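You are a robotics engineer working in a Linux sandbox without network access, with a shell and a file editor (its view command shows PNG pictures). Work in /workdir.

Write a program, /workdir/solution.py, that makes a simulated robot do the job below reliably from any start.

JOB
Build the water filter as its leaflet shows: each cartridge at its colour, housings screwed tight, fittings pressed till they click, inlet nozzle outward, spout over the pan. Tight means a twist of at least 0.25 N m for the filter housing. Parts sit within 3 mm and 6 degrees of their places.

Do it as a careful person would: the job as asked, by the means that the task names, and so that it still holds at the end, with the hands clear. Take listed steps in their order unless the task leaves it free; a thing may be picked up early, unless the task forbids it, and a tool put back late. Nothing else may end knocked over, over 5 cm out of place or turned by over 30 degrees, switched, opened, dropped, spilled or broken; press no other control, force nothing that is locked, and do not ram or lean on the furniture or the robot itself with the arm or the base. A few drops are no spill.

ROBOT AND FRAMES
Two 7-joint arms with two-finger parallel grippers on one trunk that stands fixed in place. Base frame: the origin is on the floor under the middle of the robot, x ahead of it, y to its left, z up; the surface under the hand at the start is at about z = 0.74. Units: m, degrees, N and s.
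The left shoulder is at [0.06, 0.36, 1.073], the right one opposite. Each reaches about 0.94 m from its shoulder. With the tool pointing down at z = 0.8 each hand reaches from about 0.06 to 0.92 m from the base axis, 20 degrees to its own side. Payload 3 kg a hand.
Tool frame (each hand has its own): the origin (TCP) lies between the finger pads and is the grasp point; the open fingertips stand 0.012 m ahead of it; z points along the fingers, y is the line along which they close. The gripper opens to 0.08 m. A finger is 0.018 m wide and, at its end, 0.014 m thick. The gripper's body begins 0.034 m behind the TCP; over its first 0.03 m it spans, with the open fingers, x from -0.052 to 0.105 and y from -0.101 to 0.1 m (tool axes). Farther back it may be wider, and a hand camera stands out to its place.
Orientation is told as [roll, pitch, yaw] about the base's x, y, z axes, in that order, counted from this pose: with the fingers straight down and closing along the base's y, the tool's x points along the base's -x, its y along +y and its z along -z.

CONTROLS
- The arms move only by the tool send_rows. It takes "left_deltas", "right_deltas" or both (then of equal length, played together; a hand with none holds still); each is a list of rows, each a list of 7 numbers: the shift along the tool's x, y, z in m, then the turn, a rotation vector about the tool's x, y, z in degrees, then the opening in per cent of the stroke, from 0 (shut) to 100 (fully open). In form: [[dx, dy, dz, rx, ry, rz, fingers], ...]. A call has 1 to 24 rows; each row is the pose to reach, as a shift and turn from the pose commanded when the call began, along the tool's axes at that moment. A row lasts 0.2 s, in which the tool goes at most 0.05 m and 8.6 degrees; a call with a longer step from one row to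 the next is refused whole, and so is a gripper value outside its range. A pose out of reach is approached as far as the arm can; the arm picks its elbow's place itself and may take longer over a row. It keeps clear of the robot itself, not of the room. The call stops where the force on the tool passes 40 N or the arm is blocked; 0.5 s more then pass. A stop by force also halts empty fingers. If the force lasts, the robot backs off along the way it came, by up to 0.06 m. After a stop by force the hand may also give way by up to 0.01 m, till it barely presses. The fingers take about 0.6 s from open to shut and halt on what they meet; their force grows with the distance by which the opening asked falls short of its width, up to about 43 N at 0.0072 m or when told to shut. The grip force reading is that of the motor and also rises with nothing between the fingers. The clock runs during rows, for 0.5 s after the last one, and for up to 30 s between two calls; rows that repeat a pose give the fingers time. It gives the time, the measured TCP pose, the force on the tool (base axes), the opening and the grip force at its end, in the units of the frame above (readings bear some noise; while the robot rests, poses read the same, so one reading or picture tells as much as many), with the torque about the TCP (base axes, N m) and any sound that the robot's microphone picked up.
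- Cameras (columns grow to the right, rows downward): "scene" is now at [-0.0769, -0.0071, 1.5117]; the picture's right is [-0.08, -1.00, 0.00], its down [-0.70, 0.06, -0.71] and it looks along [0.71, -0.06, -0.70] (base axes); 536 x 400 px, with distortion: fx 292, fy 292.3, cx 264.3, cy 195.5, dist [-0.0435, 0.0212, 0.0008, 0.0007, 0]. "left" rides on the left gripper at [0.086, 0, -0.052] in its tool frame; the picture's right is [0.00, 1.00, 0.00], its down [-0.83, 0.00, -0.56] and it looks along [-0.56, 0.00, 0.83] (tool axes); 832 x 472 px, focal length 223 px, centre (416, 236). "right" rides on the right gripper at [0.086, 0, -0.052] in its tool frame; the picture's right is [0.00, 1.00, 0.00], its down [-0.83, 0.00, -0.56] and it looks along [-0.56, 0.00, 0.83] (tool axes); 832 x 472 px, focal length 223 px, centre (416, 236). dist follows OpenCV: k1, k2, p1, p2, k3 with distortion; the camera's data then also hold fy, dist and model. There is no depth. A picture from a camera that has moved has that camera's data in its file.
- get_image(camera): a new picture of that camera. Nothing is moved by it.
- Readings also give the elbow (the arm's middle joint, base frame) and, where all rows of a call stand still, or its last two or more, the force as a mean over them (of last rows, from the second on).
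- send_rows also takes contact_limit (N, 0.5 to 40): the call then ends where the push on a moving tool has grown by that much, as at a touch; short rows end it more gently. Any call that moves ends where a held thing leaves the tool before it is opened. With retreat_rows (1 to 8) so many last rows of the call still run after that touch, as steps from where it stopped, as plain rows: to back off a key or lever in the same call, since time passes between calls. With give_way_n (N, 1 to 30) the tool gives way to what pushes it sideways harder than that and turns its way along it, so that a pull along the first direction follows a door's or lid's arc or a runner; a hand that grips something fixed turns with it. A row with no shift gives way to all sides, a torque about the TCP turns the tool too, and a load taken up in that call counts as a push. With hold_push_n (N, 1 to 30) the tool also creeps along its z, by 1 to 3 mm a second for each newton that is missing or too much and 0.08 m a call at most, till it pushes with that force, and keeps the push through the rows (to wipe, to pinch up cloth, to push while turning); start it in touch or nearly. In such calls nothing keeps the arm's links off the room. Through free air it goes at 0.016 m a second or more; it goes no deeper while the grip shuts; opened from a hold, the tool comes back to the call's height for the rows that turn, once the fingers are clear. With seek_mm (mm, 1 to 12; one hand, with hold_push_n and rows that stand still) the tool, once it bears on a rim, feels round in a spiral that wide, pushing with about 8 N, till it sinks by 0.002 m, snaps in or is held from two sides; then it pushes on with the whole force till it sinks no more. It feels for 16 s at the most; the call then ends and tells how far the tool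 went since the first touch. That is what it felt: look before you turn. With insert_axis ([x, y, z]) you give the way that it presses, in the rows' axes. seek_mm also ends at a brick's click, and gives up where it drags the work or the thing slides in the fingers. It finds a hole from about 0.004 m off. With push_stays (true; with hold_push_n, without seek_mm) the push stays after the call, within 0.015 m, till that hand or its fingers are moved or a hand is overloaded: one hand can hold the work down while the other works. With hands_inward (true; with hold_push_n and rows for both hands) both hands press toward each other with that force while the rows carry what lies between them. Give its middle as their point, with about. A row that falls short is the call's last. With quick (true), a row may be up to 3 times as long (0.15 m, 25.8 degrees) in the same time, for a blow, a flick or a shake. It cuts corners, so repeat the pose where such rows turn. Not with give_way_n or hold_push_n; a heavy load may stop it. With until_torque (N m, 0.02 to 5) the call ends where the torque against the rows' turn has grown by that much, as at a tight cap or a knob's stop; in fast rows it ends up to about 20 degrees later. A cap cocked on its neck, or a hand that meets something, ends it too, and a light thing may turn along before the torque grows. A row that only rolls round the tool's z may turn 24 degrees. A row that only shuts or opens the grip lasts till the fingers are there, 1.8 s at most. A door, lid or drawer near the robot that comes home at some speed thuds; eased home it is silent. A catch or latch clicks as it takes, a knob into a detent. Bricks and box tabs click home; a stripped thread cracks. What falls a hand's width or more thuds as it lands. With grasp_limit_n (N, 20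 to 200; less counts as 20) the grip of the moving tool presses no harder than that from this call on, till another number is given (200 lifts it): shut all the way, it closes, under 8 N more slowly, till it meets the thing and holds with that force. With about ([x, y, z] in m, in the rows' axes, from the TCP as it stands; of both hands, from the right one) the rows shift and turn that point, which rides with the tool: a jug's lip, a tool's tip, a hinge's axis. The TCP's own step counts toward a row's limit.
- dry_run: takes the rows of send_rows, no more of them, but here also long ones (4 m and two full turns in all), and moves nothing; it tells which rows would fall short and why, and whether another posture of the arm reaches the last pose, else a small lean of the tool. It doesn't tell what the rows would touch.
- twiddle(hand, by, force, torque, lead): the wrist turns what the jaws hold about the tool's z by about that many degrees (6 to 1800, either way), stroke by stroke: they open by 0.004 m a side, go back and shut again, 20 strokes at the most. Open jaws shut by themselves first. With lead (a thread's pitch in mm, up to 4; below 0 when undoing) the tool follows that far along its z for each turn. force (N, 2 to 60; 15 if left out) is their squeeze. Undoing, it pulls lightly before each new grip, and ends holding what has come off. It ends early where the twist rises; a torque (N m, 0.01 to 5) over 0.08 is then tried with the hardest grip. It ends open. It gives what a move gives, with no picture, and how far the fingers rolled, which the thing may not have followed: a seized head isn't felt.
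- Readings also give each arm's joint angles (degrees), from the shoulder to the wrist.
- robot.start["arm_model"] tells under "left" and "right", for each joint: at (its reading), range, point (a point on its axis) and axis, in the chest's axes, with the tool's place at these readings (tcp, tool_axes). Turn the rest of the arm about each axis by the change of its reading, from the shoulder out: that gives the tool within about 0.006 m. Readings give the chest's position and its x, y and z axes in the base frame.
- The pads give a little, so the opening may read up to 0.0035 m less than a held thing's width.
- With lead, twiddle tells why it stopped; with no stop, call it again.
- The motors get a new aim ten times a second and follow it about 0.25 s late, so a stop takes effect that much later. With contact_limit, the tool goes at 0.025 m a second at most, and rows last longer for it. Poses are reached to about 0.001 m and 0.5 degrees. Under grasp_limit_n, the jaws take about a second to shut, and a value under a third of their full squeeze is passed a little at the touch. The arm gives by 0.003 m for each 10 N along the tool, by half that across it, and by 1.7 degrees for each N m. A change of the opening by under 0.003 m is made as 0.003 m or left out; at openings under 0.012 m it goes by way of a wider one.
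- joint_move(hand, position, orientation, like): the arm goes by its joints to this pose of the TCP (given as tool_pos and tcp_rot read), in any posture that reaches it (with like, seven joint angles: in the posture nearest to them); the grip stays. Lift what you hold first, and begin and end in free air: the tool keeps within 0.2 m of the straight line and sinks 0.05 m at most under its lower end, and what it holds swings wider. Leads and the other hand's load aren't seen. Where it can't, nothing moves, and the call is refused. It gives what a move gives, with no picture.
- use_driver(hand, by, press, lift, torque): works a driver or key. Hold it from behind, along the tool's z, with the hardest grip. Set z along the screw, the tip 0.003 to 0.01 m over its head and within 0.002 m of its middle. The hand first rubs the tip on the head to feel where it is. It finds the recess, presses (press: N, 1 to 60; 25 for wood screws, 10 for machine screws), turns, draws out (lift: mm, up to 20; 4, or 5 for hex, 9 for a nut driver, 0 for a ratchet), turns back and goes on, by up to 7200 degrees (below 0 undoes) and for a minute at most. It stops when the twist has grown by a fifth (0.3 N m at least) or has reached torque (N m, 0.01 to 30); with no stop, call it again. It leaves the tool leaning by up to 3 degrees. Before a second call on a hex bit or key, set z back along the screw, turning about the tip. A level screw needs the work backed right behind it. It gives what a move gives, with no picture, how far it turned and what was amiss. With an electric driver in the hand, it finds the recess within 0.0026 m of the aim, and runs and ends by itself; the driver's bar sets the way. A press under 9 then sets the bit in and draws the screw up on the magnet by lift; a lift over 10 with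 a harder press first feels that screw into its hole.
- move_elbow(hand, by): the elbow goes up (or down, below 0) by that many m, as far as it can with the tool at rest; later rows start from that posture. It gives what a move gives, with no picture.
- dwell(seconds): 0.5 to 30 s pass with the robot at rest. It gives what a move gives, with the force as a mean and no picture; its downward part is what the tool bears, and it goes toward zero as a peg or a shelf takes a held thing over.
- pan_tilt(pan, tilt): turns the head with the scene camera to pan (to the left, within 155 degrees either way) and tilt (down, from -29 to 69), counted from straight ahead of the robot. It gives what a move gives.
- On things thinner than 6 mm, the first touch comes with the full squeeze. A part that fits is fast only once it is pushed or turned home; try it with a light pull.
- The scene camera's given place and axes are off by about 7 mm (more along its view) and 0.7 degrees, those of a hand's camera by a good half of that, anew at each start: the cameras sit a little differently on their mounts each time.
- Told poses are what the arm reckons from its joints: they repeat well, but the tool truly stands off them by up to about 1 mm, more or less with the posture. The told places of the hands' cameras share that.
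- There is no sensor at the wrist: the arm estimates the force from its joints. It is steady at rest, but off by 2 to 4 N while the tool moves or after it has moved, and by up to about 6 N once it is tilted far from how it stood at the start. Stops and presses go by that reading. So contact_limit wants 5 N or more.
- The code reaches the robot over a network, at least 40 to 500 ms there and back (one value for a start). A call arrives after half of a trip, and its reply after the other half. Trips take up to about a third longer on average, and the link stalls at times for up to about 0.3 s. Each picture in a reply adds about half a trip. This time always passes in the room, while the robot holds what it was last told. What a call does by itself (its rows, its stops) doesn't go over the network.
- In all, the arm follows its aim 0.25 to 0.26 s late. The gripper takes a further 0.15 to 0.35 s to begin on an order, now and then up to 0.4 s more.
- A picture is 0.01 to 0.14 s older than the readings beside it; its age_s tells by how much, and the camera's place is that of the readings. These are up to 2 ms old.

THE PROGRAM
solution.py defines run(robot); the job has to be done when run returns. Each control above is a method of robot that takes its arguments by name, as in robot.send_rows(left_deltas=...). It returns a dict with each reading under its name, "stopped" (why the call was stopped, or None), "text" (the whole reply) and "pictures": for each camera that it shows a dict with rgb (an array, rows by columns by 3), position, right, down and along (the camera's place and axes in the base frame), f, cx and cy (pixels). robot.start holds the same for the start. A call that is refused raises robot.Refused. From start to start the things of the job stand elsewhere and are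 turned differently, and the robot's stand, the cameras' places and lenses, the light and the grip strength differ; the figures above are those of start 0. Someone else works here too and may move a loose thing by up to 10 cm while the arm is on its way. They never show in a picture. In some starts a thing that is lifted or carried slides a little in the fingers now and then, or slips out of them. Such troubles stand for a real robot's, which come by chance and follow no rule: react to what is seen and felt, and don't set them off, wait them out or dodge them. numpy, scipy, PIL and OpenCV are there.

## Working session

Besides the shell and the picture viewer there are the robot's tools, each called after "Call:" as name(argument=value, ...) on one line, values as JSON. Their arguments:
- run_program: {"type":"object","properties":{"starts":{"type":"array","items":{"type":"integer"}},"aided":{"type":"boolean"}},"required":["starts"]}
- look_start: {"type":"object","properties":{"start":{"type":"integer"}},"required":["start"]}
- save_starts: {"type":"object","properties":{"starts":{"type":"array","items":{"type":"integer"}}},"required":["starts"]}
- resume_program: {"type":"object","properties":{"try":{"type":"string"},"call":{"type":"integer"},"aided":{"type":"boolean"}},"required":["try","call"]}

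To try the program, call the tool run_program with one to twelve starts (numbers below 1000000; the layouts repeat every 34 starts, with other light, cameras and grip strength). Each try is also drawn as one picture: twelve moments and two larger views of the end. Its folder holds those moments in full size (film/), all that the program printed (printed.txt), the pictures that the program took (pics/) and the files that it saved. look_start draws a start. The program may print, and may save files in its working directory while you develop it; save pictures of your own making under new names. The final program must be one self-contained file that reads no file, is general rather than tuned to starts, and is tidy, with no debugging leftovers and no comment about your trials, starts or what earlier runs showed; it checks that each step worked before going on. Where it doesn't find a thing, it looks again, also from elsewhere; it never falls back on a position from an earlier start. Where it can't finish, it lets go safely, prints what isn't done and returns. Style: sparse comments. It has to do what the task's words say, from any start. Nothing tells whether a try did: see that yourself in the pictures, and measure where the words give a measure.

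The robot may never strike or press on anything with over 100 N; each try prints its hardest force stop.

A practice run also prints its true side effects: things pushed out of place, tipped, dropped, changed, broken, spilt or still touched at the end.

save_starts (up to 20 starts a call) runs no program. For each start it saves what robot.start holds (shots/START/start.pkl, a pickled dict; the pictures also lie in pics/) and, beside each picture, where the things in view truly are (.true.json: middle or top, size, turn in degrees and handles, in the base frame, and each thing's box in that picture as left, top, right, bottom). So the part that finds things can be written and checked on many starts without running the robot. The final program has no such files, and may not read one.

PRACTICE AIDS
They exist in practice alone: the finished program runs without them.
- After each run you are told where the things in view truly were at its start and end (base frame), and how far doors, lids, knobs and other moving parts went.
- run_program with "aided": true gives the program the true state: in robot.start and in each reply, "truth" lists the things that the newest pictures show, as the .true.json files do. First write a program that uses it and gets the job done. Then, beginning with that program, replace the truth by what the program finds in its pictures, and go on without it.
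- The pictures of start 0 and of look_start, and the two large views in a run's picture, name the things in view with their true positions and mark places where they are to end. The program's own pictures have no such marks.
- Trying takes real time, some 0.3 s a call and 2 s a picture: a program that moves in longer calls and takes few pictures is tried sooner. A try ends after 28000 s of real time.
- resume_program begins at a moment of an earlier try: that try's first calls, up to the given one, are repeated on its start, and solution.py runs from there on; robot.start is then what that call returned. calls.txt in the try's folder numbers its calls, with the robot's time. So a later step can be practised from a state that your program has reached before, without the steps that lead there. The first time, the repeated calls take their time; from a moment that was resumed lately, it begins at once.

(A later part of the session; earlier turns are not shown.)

Call:
run_program(starts=[296,292,301,274,275,276,277,278,279,280])

```text
start 296: the program ran to its end; ended at 2185 s after 1150 calls; force stops 0; side effects: none; picture: runs/050_start296/film.png
truly, at the start (base frame, m): sealing ring middle [0.583, 0.385, 0.76], turned -90.0 degrees; sediment cartridge middle [0.668, 0.342, 0.796], turned -90.0 degrees; sealing ring middle [0.583, 0.295, 0.76], turned -90.0 degrees; carbon cartridge middle [0.668, 0.274, 0.796], turned -90.0 degrees; sealing ring middle [0.678, -0.32, 0.76], turned -90.0 degrees; mineral cartridge middle [0.658, 0.435, 0.796], turned 72.0 degrees; inlet sieve middle [0.745, -0.372, 0.762], turned -12.0 degrees; drip pan middle [0.514, -0.264, 0.754], turned 99.0 degrees; drip grid middle [0.564, -0.341, 0.761],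 turned -1.0 degrees; spout collar middle [0.763, -0.285, 0.762], turned -90.0 degrees; filter housing middle [0.761, 0.435, 0.776], turned -4.0 degrees; filter housing middle [0.73, 0.336, 0.776], turned -87.0 degrees; filter housing middle [0.843, 0.214, 0.768], turned 8.0 degrees; link tube middle [0.758, 0.098, 0.756], turned -118.0 degrees; link tube middle [0.823, 0.062, 0.752], turned -14.0 degrees; inlet elbow middle [0.799, -0.238, 0.76], turned -4.0 degrees
truly, at the end (base frame, m): sediment cartridge middle [0.669, 0.17, 0.838], turned -121.0 degrees; sealing ring middle [0.669, 0.085, 0.781], turned -116.0 degrees; carbon cartridge middle [0.669, 0.085, 0.838], turned -115.0 degrees; sealing ring middle [0.668, 0.0, 0.781], turned -55.0 degrees; mineral cartridge middle [0.669, 0.0, 0.838], turned 11.0 degrees; drip pan middle [0.59, -0.089, 0.788], turned 90.0 degrees; drip grid middle [0.59, -0.088, 0.795], turned 90.0 degrees; spout collar middle [0.673, -0.089, 0.783], turned 153.0 degrees; filter housing middle [0.67, 0.17, 0.843], turned -99.0 degrees; filter housing middle [0.669, 0.085, 0.843], turned -49.0 degrees; filter housing middle [0.669, 0.0, 0.843], turned 154.0 degrees; link tube middle [0.579, 0.138, 0.798], turned 90.0 degrees; link tube middle [0.579, 0.072, 0.798], turned 90.0 degrees; inlet elbow middle [0.58, 0.205, 0.799], turned -90.0 degrees; flush stopper middle [0.579, 0.022, 0.795], turned -103.0 degrees; tap knob middle [0.579, -0.02, 0.811], turned 52.0 degrees
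Trying again: the arm was stopped on its way: stopped in row 2 (right hand): the force on the tool changed by as much as was asked; the commanded pose now lies on the row's line, as far along as the tool got
Trying again: the flush stopper lies otherwise than it seemed
Trying again: the filter housing lies otherwise than it seemed

start 292: the program ran to its end; ended at 2376 s after 1052 calls; force stops 0; side effects: none; picture: runs/050_start292/film.png
truly, at the start (base frame, m): sealing ring middle [0.583, 0.285, 0.76], turned -90.0 degrees; sediment cartridge middle [0.668, 0.242, 0.796], turned -90.0 degrees; sealing ring middle [0.583, 0.195, 0.76], turned -90.0 degrees; carbon cartridge middle [0.668, 0.174, 0.796], turned -90.0 degrees; sealing ring middle [0.678, -0.42, 0.76], turned -90.0 degrees; mineral cartridge middle [0.668, 0.31, 0.796], turned -90.0 degrees; inlet sieve middle [0.656, -0.363, 0.762], turned 141.0 degrees; drip pan middle [0.509, -0.337, 0.754], turned 114.0 degrees; drip grid middle [0.576, -0.455, 0.761], turned -144.0 degrees; spout collar middle [0.763, -0.385, 0.762], turned -90.0 degrees; filter housing middle [0.797, 0.304, 0.775], turned 0.0 degrees; filter housing middle [0.751, 0.216, 0.776], turned 108.0 degrees; filter housing middle [0.845, 0.088, 0.768], turned 0.0 degrees; link tube middle [0.743, 0.063, 0.756], turned 127.0 degrees; link tube middle [0.82, 0.0, 0.752], turned 23.0 degrees; inlet elbow middle [0.779, -0.444, 0.76], turned -163.0 degrees
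truly, at the end (base frame, m): sealing ring middle [0.669, 0.071, 0.781], turned -116.0 degrees; sediment cartridge middle [0.669, 0.07, 0.838], turned -106.0 degrees; sealing ring middle [0.669, -0.015, 0.781], turned -85.0 degrees; carbon cartridge middle [0.669, -0.015, 0.838], turned -118.0 degrees; sealing ring middle [0.669, -0.1, 0.781], turned -87.0 degrees; mineral cartridge middle [0.668, -0.1, 0.838], turned -103.0 degrees; drip pan middle [0.589, -0.189, 0.788], turned 90.0 degrees; drip grid middle [0.589, -0.189, 0.795], turned -90.0 degrees; spout collar middle [0.673, -0.19, 0.783], turned -150.0 degrees; filter housing middle [0.669, -0.015, 0.843], turned -11.0 degrees; filter housing middle [0.67, 0.07, 0.843], turned -118.0 degrees; filter housing middle [0.669, -0.1, 0.843], turned 174.0 degrees; link tube middle [0.579, -0.028, 0.798], turned 90.0 degrees; link tube middle [0.579, 0.038, 0.798], turned 90.0 degrees; inlet elbow middle [0.58, 0.104, 0.799], turned -90.0 degrees; flush stopper middle [0.579, -0.078, 0.795], turned -116.0 degrees
Trying again: the link tube lies otherwise than it seemed
Trying again: the filter housing lies otherwise than it seemed

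start 301: the program ran to its end; ended at 2418 s after 1098 calls; force stops 1, the hardest at 40 N; side effects: none; picture: runs/050_start301/film.png
truly, at the start (base frame, m): sealing ring middle [0.583, 0.335, 0.76], turned -90.0 degrees; sediment cartridge middle [0.699, 0.293, 0.796], turned -51.0 degrees; sealing ring middle [0.583, 0.245, 0.76], turned -90.0 degrees; carbon cartridge middle [0.704, 0.216, 0.796], turned 166.0 degrees; sealing ring middle [0.678, -0.37, 0.76], turned -90.0 degrees; mineral cartridge middle [0.656, 0.366, 0.796], turned -50.0 degrees; inlet sieve middle [0.823, -0.245, 0.753], turned 121.0 degrees; drip pan middle [0.568, -0.243, 0.758], turned 68.0 degrees; drip grid middle [0.428, -0.393, 0.752], turned -132.0 degrees; spout collar middle [0.763, -0.335, 0.762], turned -90.0 degrees; filter housing middle [0.748, 0.384, 0.776], turned 17.0 degrees; filter housing middle [0.803, 0.281, 0.775], turned 0.0 degrees; filter housing middle [0.765, 0.184, 0.809], turned -90.0 degrees; link tube middle [0.78, -0.149, 0.756], turned -159.0 degrees; link tube middle [0.758, 0.025, 0.764], turned -4.0 degrees; inlet elbow middle [0.757, -0.266, 0.76], turned -25.0 degrees
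truly, at the end (base frame, m): sealing ring middle [0.67, 0.121, 0.781], turned -120.0 degrees; sediment cartridge middle [0.669, 0.121, 0.838], turned -68.0 degrees; carbon cartridge middle [0.669, 0.036, 0.838], turned 162.0 degrees; mineral cartridge middle [0.668, -0.049, 0.838], turned -93.0 degrees; drip pan middle [0.588, -0.137, 0.788], turned 90.0 degrees; drip grid middle [0.589, -0.138, 0.795], turned -91.0 degrees; spout collar middle [0.673, -0.138, 0.783], turned -148.0 degrees; filter housing middle [0.669, -0.049, 0.843], turned 3.0 degrees; filter housing middle [0.669, 0.036, 0.843], turned 89.0 degrees; filter housing middle [0.67, 0.121, 0.843], turned 92.0 degrees; link tube middle [0.579, 0.023, 0.798], turned 90.0 degrees; link tube middle [0.58, 0.089, 0.798], turned 90.0 degrees; inlet elbow middle [0.58, 0.155, 0.799], turned -90.0 degrees; flush stopper middle [0.579, -0.027, 0.795], turned -99.0 degrees; tap knob middle [0.579, -0.07, 0.811], turned -52.0 degrees; filter spout middle [0.632, -0.139, 0.86], turned -89.0 degrees
Trying again: the flush stopper lies otherwise than it seemed
Trying again: the fingers have met something
Trying again: the filter housing holds against a pull

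start 274: the program ran to its end; ended at 2017 s after 1093 calls; force stops 0; side effects: none; picture: runs/050_start274/film.png
truly, at the start (base frame, m): sealing ring middle [0.583, 0.335, 0.76], turned -90.0 degrees; sediment cartridge middle [0.702, 0.284, 0.796], turned -152.0 degrees; sealing ring middle [0.583, 0.245, 0.76], turned -90.0 degrees; carbon cartridge middle [0.699, 0.22, 0.796], turned 44.0 degrees; sealing ring middle [0.678, -0.37, 0.76], turned -90.0 degrees; mineral cartridge middle [0.668, 0.36, 0.796], turned -90.0 degrees; inlet sieve middle [0.802, -0.405, 0.762], turned -179.0 degrees; drip pan middle [0.577, -0.283, 0.758], turned 116.0 degrees; drip grid middle [0.556, -0.374, 0.761], turned 26.0 degrees; spout collar middle [0.763, -0.335, 0.762], turned -90.0 degrees; filter housing middle [0.782, 0.371, 0.775], turned 0.0 degrees; filter housing middle [0.765, 0.272, 0.809], turned -90.0 degrees; filter housing middle [0.789, 0.166, 0.775], turned 0.0 degrees; link tube middle [0.811, 0.024, 0.753], turned -166.0 degrees; link tube middle [0.837, 0.071, 0.747], turned -159.0 degrees; inlet elbow middle [0.716, -0.282, 0.76], turned -17.0 degrees
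truly, at the end (base frame, m): sediment cartridge middle [0.668, 0.12, 0.838], turned -154.0 degrees; carbon cartridge middle [0.668, 0.035, 0.838], turned 34.0 degrees; mineral cartridge middle [0.668, -0.05, 0.838], turned -125.0 degrees; drip pan middle [0.589, -0.14, 0.788], turned 90.0 degrees; drip grid middle [0.59, -0.14, 0.795], turned 90.0 degrees; spout collar middle [0.673, -0.14, 0.783], turned 90.0 degrees; filter housing middle [0.668, -0.05, 0.843], turned 19.0 degrees; filter housing middle [0.668, 0.12, 0.843], turned 62.0 degrees; filter housing middle [0.668, 0.035, 0.843], turned 156.0 degrees; link tube middle [0.578, 0.087, 0.798], turned 90.0 degrees; link tube middle [0.578, 0.021, 0.798], turned 90.0 degrees; inlet elbow middle [0.578, 0.154, 0.799], turned -90.0 degrees; flush stopper middle [0.578, -0.029, 0.795], turned -62.0 degrees; tap knob middle [0.579, -0.071, 0.811], turned 128.0 degrees; filter spout middle [0.633, -0.139, 0.86], turned -90.0 degrees
Trying again: the inlet elbow slipped out of the fingers

start 275: the program ran to its end; ended at 2220 s after 1056 calls; force stops 0; side effects: none; picture: runs/050_start275/film.png
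truly, at the start (base frame, m): sealing ring middle [0.583, 0.335, 0.76], turned -90.0 degrees; sediment cartridge middle [0.678, 0.279, 0.796], turned 88.0 degrees; sealing ring middle [0.583, 0.245, 0.76], turned -90.0 degrees; carbon cartridge middle [0.668, 0.224, 0.796], turned -90.0 degrees; sealing ring middle [0.678, -0.37, 0.76], turned -90.0 degrees; mineral cartridge middle [0.668, 0.36, 0.796], turned -90.0 degrees; inlet sieve middle [0.735, -0.272, 0.762], turned -149.0 degrees; drip pan middle [0.437, -0.148, 0.749], turned 105.0 degrees; drip grid middle [0.531, -0.348, 0.757], turned 180.0 degrees; spout collar middle [0.763, -0.335, 0.762], turned -90.0 degrees; filter housing middle [0.734, 0.379, 0.775], turned 90.0 degrees; filter housing middle [0.759, 0.255, 0.776], turned 0.0 degrees; filter housing middle [0.765, 0.184, 0.809], turned -90.0 degrees; link tube middle [0.833, 0.034, 0.747], turned -103.0 degrees; link tube middle [0.747, 0.003, 0.756], turned 103.0 degrees; inlet elbow middle [0.819, -0.394, 0.754], turned -7.0 degrees
truly, at the end (base frame, m): sealing ring middle [0.669, 0.12, 0.781], turned -122.0 degrees; sediment cartridge middle [0.67, 0.121, 0.838], turned 87.0 degrees; carbon cartridge middle [0.669, 0.035, 0.838], turned -117.0 degrees; mineral cartridge middle [0.668, -0.05, 0.838], turned -123.0 degrees; drip pan middle [0.589, -0.139, 0.788], turned 90.0 degrees; drip grid middle [0.59, -0.138, 0.795], turned -90.0 degrees; spout collar middle [0.673, -0.139, 0.783], turned -60.0 degrees; filter housing middle [0.669, -0.05, 0.843], turned 33.0 degrees; filter housing middle [0.669, 0.035, 0.843], turned 19.0 degrees; filter housing middle [0.67, 0.12, 0.843], turned 70.0 degrees; link tube middle [0.579, 0.022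, 0.798], turned 90.0 degrees; link tube middle [0.579, 0.088, 0.798], turned 91.0 degrees; inlet elbow middle [0.58, 0.155, 0.799], turned -89.0 degrees; flush stopper middle [0.579, -0.028, 0.795], turned -157.0 degrees; tap knob middle [0.579, -0.07, 0.811], turned -158.0 degrees; filter spout middle [0.632, -0.14, 0.86], turned -89.0 degrees

start 276: the program ran to its end; ended at 2105 s after 1106 calls; force stops 0; side effects: none; picture: runs/050_start276/film.png
truly, at the start (base frame, m): sealing ring middle [0.583, 0.385, 0.76], turned -90.0 degrees; sediment cartridge middle [0.661, 0.332, 0.796], turned 87.0 degrees; sealing ring middle [0.583, 0.295, 0.76], turned -90.0 degrees; carbon cartridge middle [0.668, 0.274, 0.796], turned -90.0 degrees; sealing ring middle [0.678, -0.32, 0.76], turned -90.0 degrees; mineral cartridge middle [0.668, 0.41, 0.796], turned -90.0 degrees; inlet sieve middle [0.725, -0.354, 0.762], turned 33.0 degrees; drip pan middle [0.614, -0.233, 0.758], turned 26.0 degrees; drip grid middle [0.423, -0.133, 0.752], turned -95.0 degrees; spout collar middle [0.763, -0.285, 0.762], turned -90.0 degrees; filter housing middle [0.777, 0.445, 0.775], turned 90.0 degrees; filter housing middle [0.756, 0.351, 0.776], turned -1.0 degrees; filter housing middle [0.841, 0.215, 0.768], turned -10.0 degrees; link tube middle [0.761, -0.1, 0.756], turned 171.0 degrees; link tube middle [0.751, 0.062, 0.756], turned -117.0 degrees; inlet elbow middle [0.789, -0.226, 0.76], turned -161.0 degrees
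truly, at the end (base frame, m): sediment cartridge middle [0.669, 0.169, 0.838], turned 58.0 degrees; carbon cartridge middle [0.669, 0.084, 0.838], turned -116.0 degrees; mineral cartridge middle [0.669, 0.0, 0.838], turned -141.0 degrees; drip pan middle [0.59, -0.09, 0.788], turned 90.0 degrees; drip grid middle [0.59, -0.09, 0.795], turned -90.0 degrees; spout collar middle [0.674, -0.09, 0.783], turned 150.0 degrees; filter housing middle [0.669, 0.17, 0.843], turned -108.0 degrees; filter housing middle [0.669, 0.085, 0.843], turned 46.0 degrees; filter housing middle [0.669, 0.0, 0.843], turned 150.0 degrees; link tube middle [0.579, 0.137, 0.798], turned 89.0 degrees; link tube middle [0.579, 0.071, 0.798], turned 90.0 degrees; inlet elbow middle [0.579, 0.203, 0.799], turned -89.0 degrees; flush stopper middle [0.579, 0.021, 0.795], turned -63.0 degrees; tap knob middle [0.579, -0.021, 0.811], turned -26.0 degrees; filter spout middle [0.634, -0.091, 0.86], turned -89.0 degrees
Trying again: the flush stopper isn't where it was

start 277: the program ran to its end; ended at 1889 s after 1040 calls; force stops 0; side effects: none; picture: runs/050_start277/film.png
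truly, at the start (base frame, m): sealing ring middle [0.583, 0.285, 0.76], turned -90.0 degrees; sediment cartridge middle [0.668, 0.242, 0.796], turned -90.0 degrees; sealing ring middle [0.583, 0.195, 0.76], turned -90.0 degrees; carbon cartridge middle [0.653, 0.191, 0.796], turned -144.0 degrees; sealing ring middle [0.678, -0.42, 0.76], turned -90.0 degrees; mineral cartridge middle [0.668, 0.31, 0.796], turned -90.0 degrees; inlet sieve middle [0.82, -0.412, 0.753], turned 40.0 degrees; drip pan middle [0.565, -0.298, 0.758], turned -169.0 degrees; drip grid middle [0.478, -0.386, 0.752], turned -160.0 degrees; spout collar middle [0.763, -0.385, 0.762], turned -90.0 degrees; filter housing middle [0.838, 0.343, 0.767], turned 13.0 degrees; filter housing middle [0.769, 0.234, 0.775], turned 0.0 degrees; filter housing middle [0.798, 0.149, 0.775], turned 0.0 degrees; link tube middle [0.82, 0.073, 0.752], turned 176.0 degrees; link tube middle [0.819, -0.048, 0.752], turned -58.0 degrees; inlet elbow middle [0.779, -0.457, 0.76], turned -13.0 degrees
truly, at the end (base frame, m): sealing ring middle [0.669, 0.069, 0.781], turned -117.0 degrees; sediment cartridge middle [0.669, 0.069, 0.838], turned -119.0 degrees; sealing ring middle [0.669, -0.015, 0.781], turned -91.0 degrees; carbon cartridge middle [0.668, -0.016, 0.838], turned -158.0 degrees; sealing ring middle [0.668, -0.1, 0.781], turned -87.0 degrees; mineral cartridge middle [0.668, -0.101, 0.838], turned -121.0 degrees; drip pan middle [0.589, -0.191, 0.788], turned -90.0 degrees; drip grid middle [0.589, -0.19, 0.795], turned -90.0 degrees; spout collar middle [0.673, -0.19, 0.783], turned 91.0 degrees; filter housing middle [0.669, -0.016, 0.843], turned 118.0 degrees; filter housing middle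 [0.669, -0.101, 0.843], turned 16.0 degrees; filter housing middle [0.669, 0.069, 0.843], turned -131.0 degrees; link tube middle [0.579, -0.03, 0.798], turned 90.0 degrees; link tube middle [0.579, 0.036, 0.798], turned 90.0 degrees; inlet elbow middle [0.579, 0.103, 0.799], turned -90.0 degrees; flush stopper middle [0.579, -0.08, 0.795], turned -128.0 degrees

start 278: the program ran to its end; ended at 1969 s after 1116 calls; force stops 1, the hardest at 42 N; side effects: none; picture: runs/050_start278/film.png
truly, at the start (base frame, m): sealing ring middle [0.633, 0.235, 0.76], turned -90.0 degrees; sediment cartridge middle [0.735, 0.179, 0.796], turned -161.0 degrees; sealing ring middle [0.633, 0.145, 0.76], turned -90.0 degrees; carbon cartridge middle [0.718, 0.124, 0.796], turned -90.0 degrees; sealing ring middle [0.728, -0.47, 0.76], turned -90.0 degrees; mineral cartridge middle [0.722, 0.287, 0.796], turned -111.0 degrees; inlet sieve middle [0.871, -0.479, 0.753], turned 176.0 degrees; drip pan middle [0.557, -0.337, 0.754], turned 113.0 degrees; drip grid middle [0.62, -0.506, 0.761], turned 15.0 degrees; spout collar middle [0.813, -0.435, 0.762], turned -90.0 degrees; filter housing middle [0.796, 0.261, 0.776], turned -142.0 degrees; filter housing middle [0.798, 0.163, 0.776], turned 31.0 degrees; filter housing middle [0.885, 0.045, 0.771], turned -12.0 degrees; link tube middle [0.865, -0.149, 0.752], turned 132.0 degrees; link tube middle [0.874, -0.208, 0.752], turned -171.0 degrees; inlet elbow middle [0.728, -0.346, 0.769], turned -90.0 degrees
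truly, at the end (base frame, m): sediment cartridge middle [0.72, 0.02, 0.838], turned -170.0 degrees; carbon cartridge middle [0.719, -0.065, 0.838], turned -90.0 degrees; sealing ring middle [0.719, -0.064, 0.781], turned -57.0 degrees; mineral cartridge middle [0.718, -0.149, 0.838], turned 69.0 degrees; drip pan middle [0.64, -0.238, 0.788], turned 90.0 degrees; drip grid middle [0.641, -0.238, 0.795], turned 90.0 degrees; spout collar middle [0.723, -0.239, 0.783], turned -150.0 degrees; filter housing middle [0.72, -0.064, 0.843], turned -7.0 degrees; filter housing middle [0.719, -0.149, 0.843], turned 5.0 degrees; filter housing middle [0.72, 0.021, 0.843], turned 70.0 degrees; link tube middle [0.63, -0.078, 0.798], turned 90.0 degrees; link tube middle [0.63, -0.012, 0.798], turned 90.0 degrees; inlet elbow middle [0.63, 0.055, 0.799], turned -91.0 degrees; flush stopper middle [0.629, -0.128, 0.795], turned -102.0 degrees; tap knob middle [0.629, -0.17, 0.811], turned 97.0 degrees; filter spout middle [0.683, -0.24, 0.86], turned -89.0 degrees
Trying again: the link tube slipped out of the fingers
Trying again: the arm was stopped on its way: stopped in row 2 (right hand): the force on the tool changed by as much as was asked; the commanded pose now lies on the row's line, as far along as the tool got
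Trying again: the filter housing slipped out of the fingers

start 279: the program ran to its end; ended at 2125 s after 1151 calls; force stops 0; side effects: none; picture: runs/050_start279/film.png
truly, at the start (base frame, m): sealing ring middle [0.583, 0.435, 0.76], turned -90.0 degrees; sediment cartridge middle [0.66, 0.403, 0.796], turned 153.0 degrees; sealing ring middle [0.583, 0.345, 0.76], turned -90.0 degrees; carbon cartridge middle [0.664, 0.305, 0.796], turned -19.0 degrees; sealing ring middle [0.678, -0.27, 0.76], turned -90.0 degrees; mineral cartridge middle [0.649, 0.477, 0.796], turned 11.0 degrees; inlet sieve middle [0.774, -0.2, 0.762], turned -80.0 degrees; drip pan middle [0.506, -0.213, 0.754], turned 13.0 degrees; drip grid middle [0.459, -0.075, 0.752], turned -148.0 degrees; spout collar middle [0.763, -0.235, 0.762], turned -90.0 degrees; filter housing middle [0.849, 0.476, 0.768], turned -3.0 degrees; filter housing middle [0.765, 0.372, 0.809], turned -90.0 degrees; filter housing middle [0.802, 0.289, 0.776], turned 0.0 degrees; link tube middle [0.739, 0.24, 0.756], turned 149.0 degrees; link tube middle [0.738, 0.004, 0.756], turned -98.0 degrees; inlet elbow middle [0.628, -0.135, 0.76], turned 149.0 degrees
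truly, at the end (base frame, m): sealing ring middle [0.669, 0.221, 0.781], turned -91.0 degrees; sediment cartridge middle [0.669, 0.22, 0.838], turned 122.0 degrees; carbon cartridge middle [0.668, 0.135, 0.838], turned -30.0 degrees; sealing ring middle [0.668, 0.05, 0.781], turned -55.0 degrees; mineral cartridge middle [0.668, 0.05, 0.838], turned -30.0 degrees; drip pan middle [0.589, -0.039, 0.788], turned 90.0 degrees; drip grid middle [0.59, -0.039, 0.795], turned -90.0 degrees; spout collar middle [0.673, -0.04, 0.783], turned -95.0 degrees; filter housing middle [0.669, 0.135, 0.843], turned 147.0 degrees; filter housing middle [0.669, 0.22, 0.843], turned 68.0 degrees; filter housing middle [0.668, 0.05, 0.843], turned 54.0 degrees; link tube middle [0.579, 0.122, 0.798], turned 90.0 degrees; link tube middle [0.579, 0.188, 0.798], turned 90.0 degrees; inlet elbow middle [0.579, 0.254, 0.799], turned -90.0 degrees; flush stopper middle [0.578, 0.072, 0.795], turned -107.0 degrees; tap knob middle [0.578, 0.03, 0.811], turned 86.0 degrees
Trying again: the fingers have met something
Trying again: the arm was stopped on its way: stopped in row 7 (left hand): the force on the tool changed by as much as was asked; the commanded pose now lies on the row's line, as far along as the tool got
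Trying again: the tap valve slipped out of the fingers

start 280: the program ran to its end; ended at 2015 s after 1048 calls; force stops 0; side effects: none; picture: runs/050_start280/film.png
truly, at the start (base frame, m): sealing ring middle [0.583, 0.285, 0.76], turned -90.0 degrees; sediment cartridge middle [0.652, 0.242, 0.796], turned -165.0 degrees; sealing ring middle [0.583, 0.195, 0.76], turned -90.0 degrees; carbon cartridge middle [0.668, 0.174, 0.796], turned -90.0 degrees; sealing ring middle [0.678, -0.42, 0.76], turned -90.0 degrees; mineral cartridge middle [0.659, 0.329, 0.796], turned 134.0 degrees; inlet sieve middle [0.628, -0.454, 0.762], turned -22.0 degrees; drip pan middle [0.519, -0.331, 0.755], turned -127.0 degrees; drip grid middle [0.537, -0.416, 0.757], turned -6.0 degrees; spout collar middle [0.763, -0.385, 0.762], turned -90.0 degrees; filter housing middle [0.788, 0.31, 0.775], turned 0.0 degrees; filter housing middle [0.765, 0.222, 0.809], turned -90.0 degrees; filter housing middle [0.765, 0.134, 0.809], turned -90.0 degrees; link tube middle [0.838, -0.241, 0.747], turned 79.0 degrees; link tube middle [0.741, 0.042, 0.756], turned 54.0 degrees; inlet elbow middle [0.652, -0.332, 0.76], turned -1.0 degrees
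truly, at the end (base frame, m): sealing ring middle [0.67, 0.071, 0.781], turned -116.0 degrees; sediment cartridge middle [0.669, 0.07, 0.838], turned 175.0 degrees; sealing ring middle [0.669, -0.1, 0.781], turned -124.0 degrees; carbon cartridge middle [0.669, -0.015, 0.838], turned -126.0 degrees; sealing ring middle [0.669, -0.014, 0.781], turned -28.0 degrees; mineral cartridge middle [0.669, -0.1, 0.838], turned 93.0 degrees; drip pan middle [0.589, -0.189, 0.788], turned -90.0 degrees; drip grid middle [0.59, -0.188, 0.795], turned 90.0 degrees; spout collar middle [0.673, -0.189, 0.783], turned 90.0 degrees; filter housing middle [0.669, -0.1, 0.843], turned -13.0 degrees; filter housing middle [0.67, 0.07, 0.843], turned 53.0 degrees; filter housing middle [0.67, -0.015, 0.843], turned 71.0 degrees; link tube middle [0.58, 0.038, 0.798], turned 90.0 degrees; link tube middle [0.579, -0.028, 0.798], turned 90.0 degrees; inlet elbow middle [0.58, 0.105, 0.799], turned -90.0 degrees; flush stopper middle [0.579, -0.078, 0.795], turned -106.0 degrees
```

```bash
cd /workdir && dev/py dev/endspout.py 050; for s in 301 278; do echo == $s; cat runs/050_start$s/printed.txt | cut -c1-100; grep -n -i "force\|stop" runs/050_start$s/calls.txt | head; done; cat dev/endspout.py
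```

```text
runs/050_start274 right cal 0.72 yaw -0.1 off [ 0.6 -0.1 -0.6] edges 0.49
runs/050_start275 right cal 0.71 yaw 0.3 off [ 0.3 -0.2 -0.8] edges 0.56
runs/050_start276 right cal 0.75 yaw 1.4 off [ 1.1 -0.7 -0.2] edges 0.52
runs/050_start277 right cal 0.67 yaw -0.2 off [ 0.5 -0.8 -0.9] edges 0.50
runs/050_start278 right cal 0.67 yaw 0.9 off [ 0.8  0.6 -1.1] edges 0.50
runs/050_start279 right cal 0.72 yaw 0.5 off [ 0.1  0.1 -0.8] edges 0.53
runs/050_start280 right cal 0.75 yaw -0.8 off [ 0.3 -0.4 -1. ] edges 0.57
runs/050_start292 right cal 0.65 yaw 0.0 off [ 0.3 -0.5 -0.7] edges 0.48
runs/050_start296 right cal 0.72 yaw 0.4 off [ 0.9  0.1 -1.2] edges 0.51
runs/050_start301 right cal 0.75 yaw 0.4 off [ 0.4  0.8 -0.8] edges 0.52
== 301
Trying again: the flush stopper lies otherwise than it seemed
Trying again: the fingers have met something
Trying again: the filter housing holds against a pull
== 278
Trying again: the link tube slipped out of the fingers
Trying again: the arm was stopped on its way: stopped in row 2 (right hand): the force on the tool c
Trying again: the filter housing slipped out of the fingers
import sys, glob, json, os, types, numpy as np, cv2
sys.path.insert(0, '/workdir')
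import solution as S
from multiprocessing import Pool
RUN=sys.argv[1]
def load(f):
    j=json.load(open(f[:-4]+'.json')); j['rgb']=cv2.imread(f)[...,::-1].copy()
    u,_,v=np.linalg.svd(np.c_[j['right'],j['down'],j['along']]); return j,S.frame(u@v,j['position'])
MOUNT=S.frame(np.c_[[0,1,0],S.unit(np.array([-.826,0,-.5635])),S.unit(np.array([-.5635,0,.826]))],(.086,0,-.052))
def one(d):
    fs=sorted(glob.glob(d+'/pics/*.png'), key=lambda f:int(os.path.basename(f).split('_')[0]))
    side=fs[-1].split('_')[-1][:-4]
    own=[f for f in fs[3:] if side in os.path.basename(f)]
    arm=types.SimpleNamespace(anchor=S.SAME,mount=MOUNT,balance=np.ones(3),gap=.08,told=None,load=None)
    def view(f):
        j,T=load(f); arm.told=T@S.inverse(MOUNT); return S.View(arm,j)
    first=[view(f) for f in own[:5]]
    arm.anchor=S.inverse(S.find_base(first)[0])
    q=S.calibrate(arm,first)
    views=[view(f) for f in own[-4:]]
    known=S.FIXED+[s for st in S.STEPS[:-1] for seat in st for s in S.moved(seat.pose,seat.kind.solids)]
    seat=S.STEPS[-1][0]
    search=S.Search(S.SPOUT,views,known,S.place(seat.pose),0.01)
    fits=[search.refine(seat.pose@S.turn(S.Z,y),(1e-3,1e-3,1e-3,.005,.005,.1)) for y in range(-40,41,4)]
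    b=max(fits,key=lambda f:f.edges+f.fill/2)
    tiles=[]
    for v in views[:2]:
        im=v.rgb[...,::-1].copy()
        for s in S.moved(b.pose,S.SPOUT.solids):
            if S.norm(S.place(s.pose)-S.place(v.pose))>.02:
                for p in v.project(s.outline(S.place(v.pose),.006)[0]): cv2.circle(im,tuple(np.clip(p,-999,1999).astype(int).tolist()),1,(0,0,255),-1)
        tiles.append(cv2.resize(im,None,fx=.46,fy=.46,interpolation=cv2.INTER_AREA))
    t=np.vstack(tiles); cv2.putText(t,d[-3:],(4,16),0,.6,(0,255,255),2)
    return f"{d} {side} cal {q:.2f} yaw {np.degrees(S.rotvec(b.pose@S.inverse(seat.pose))[2]):.1f} off {np.round((S.place(b.pose)-S.place(seat.pose))*1e3,1)} edges {b.edges:.2f}",t
with Pool(5) as p: out=p.map(one,sorted(glob.glob(f'runs/{RUN}_*')))
for l,_ in out: print(l)
ts=[t for _,t in out]; ts+= [ts[0]*0]*(10-len(ts))
cv2.imwrite('dev/o.png',np.vstack([np.hstack(ts[:5]),np.hstack(ts[5:10])]))
```

View /workdir/dev/o.png

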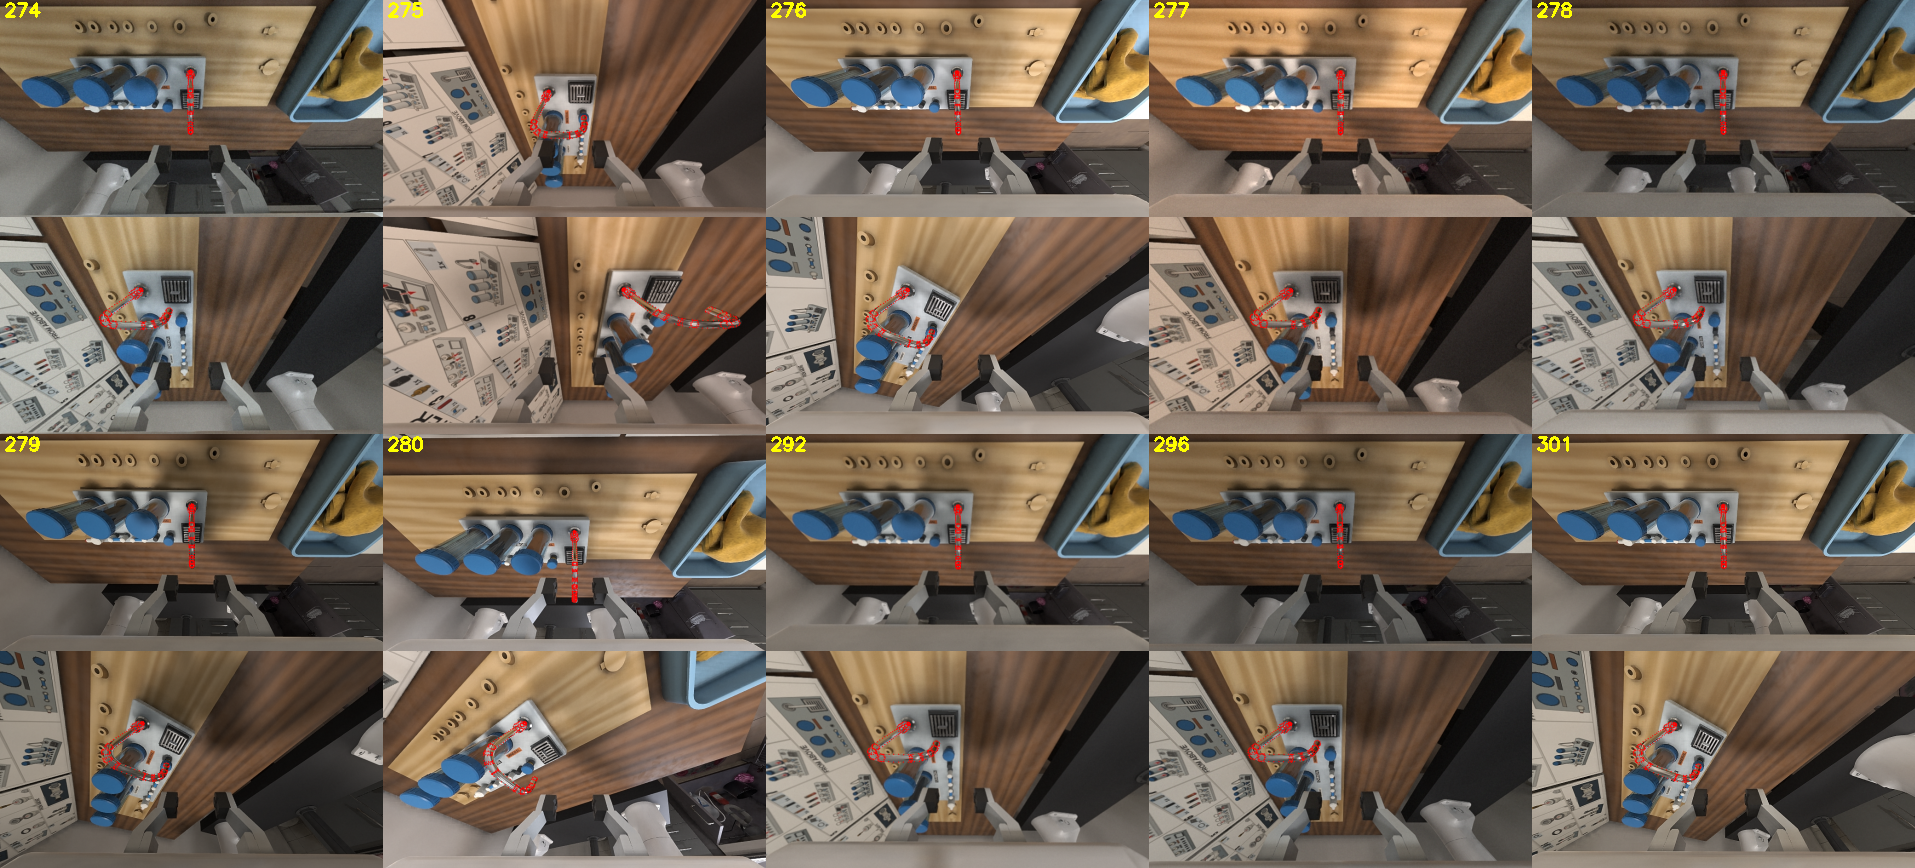

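View /workdir/runs/050_start301/film.png

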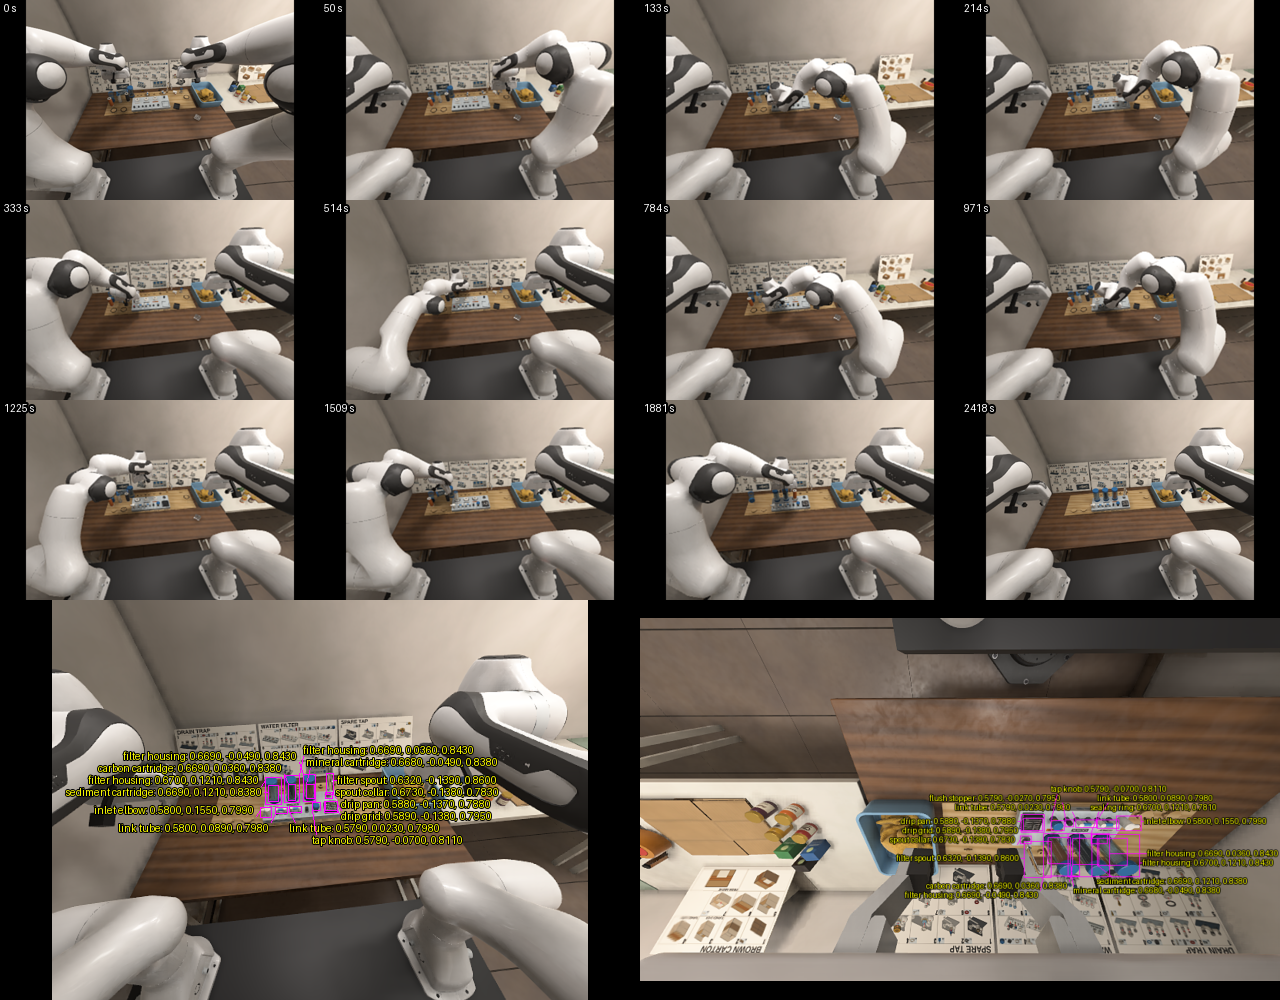

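View /workdir/runs/050_start278/film.png

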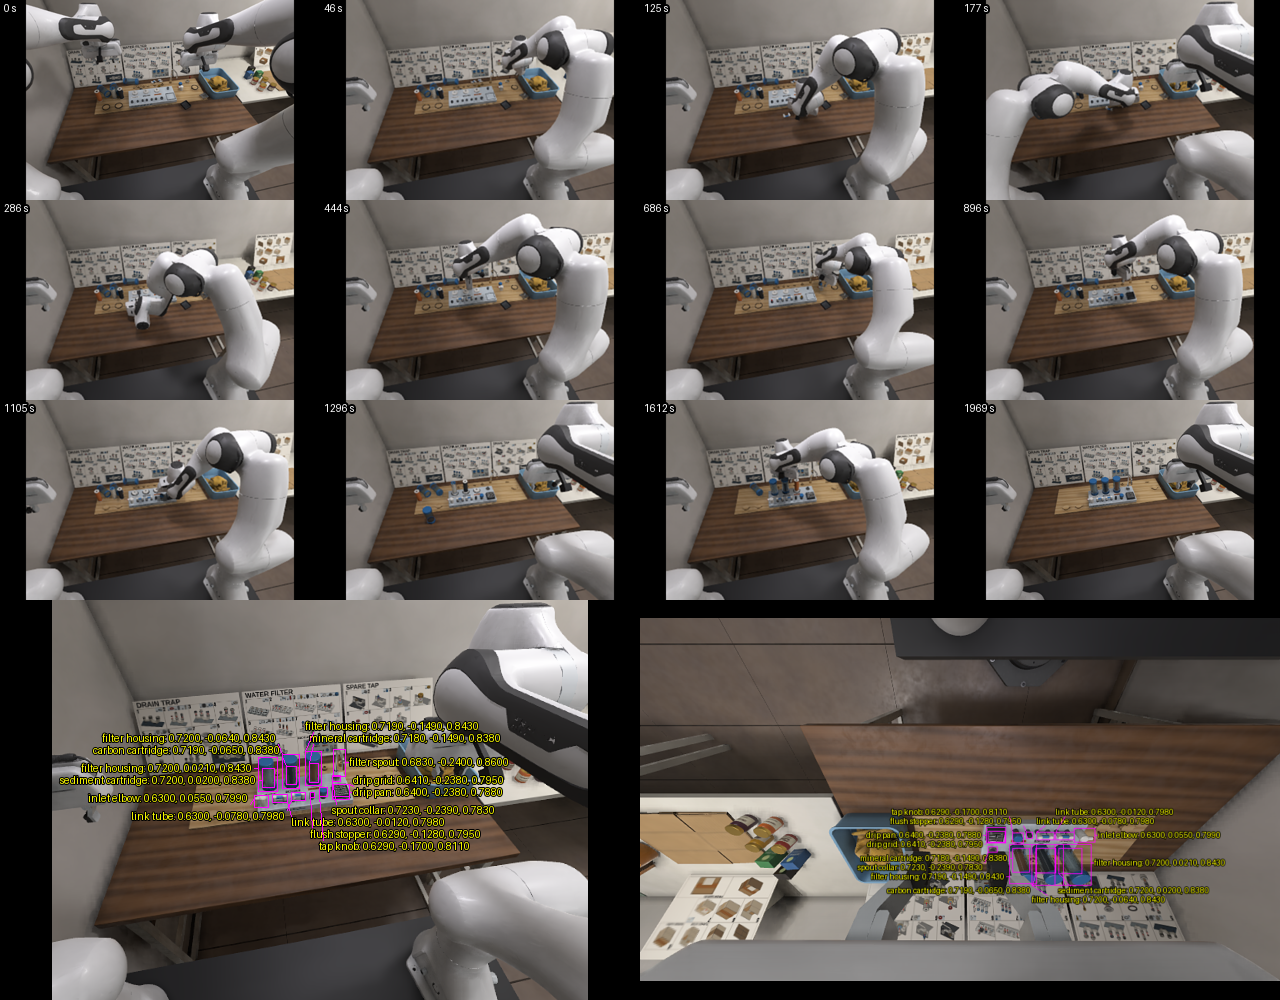

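```bash
cd /workdir && cmp solution.py /tmp/solution_clean_050.py && echo "solution.py is the file that ran"; grep -c "" solution.py; grep -l "Not fitted\|Stopped\|popped\|couldn't be drawn" runs/050_*/printed.txt; cat runs/050_*/printed.txt | cut -c1-70 | sort | uniq -c | sort -rn
```

```text
solution.py is the file that ran
2271
      2 Trying again: the flush stopper lies otherwise than it seemed
      2 Trying again: the fingers have met something
      2 Trying again: the filter housing lies otherwise than it seemed
      2 Trying again: the arm was stopped on its way: stopped in row 2 (right 
      1 Trying again: the tap valve slipped out of the fingers
      1 Trying again: the link tube slipped out of the fingers
      1 Trying again: the link tube lies otherwise than it seemed
      1 Trying again: the inlet elbow slipped out of the fingers
      1 Trying again: the flush stopper isn't where it was
      1 Trying again: the filter housing slipped out of the fingers
      1 Trying again: the filter housing holds against a pull
      1 Trying again: the arm was stopped on its way: stopped in row 7 (left h
```

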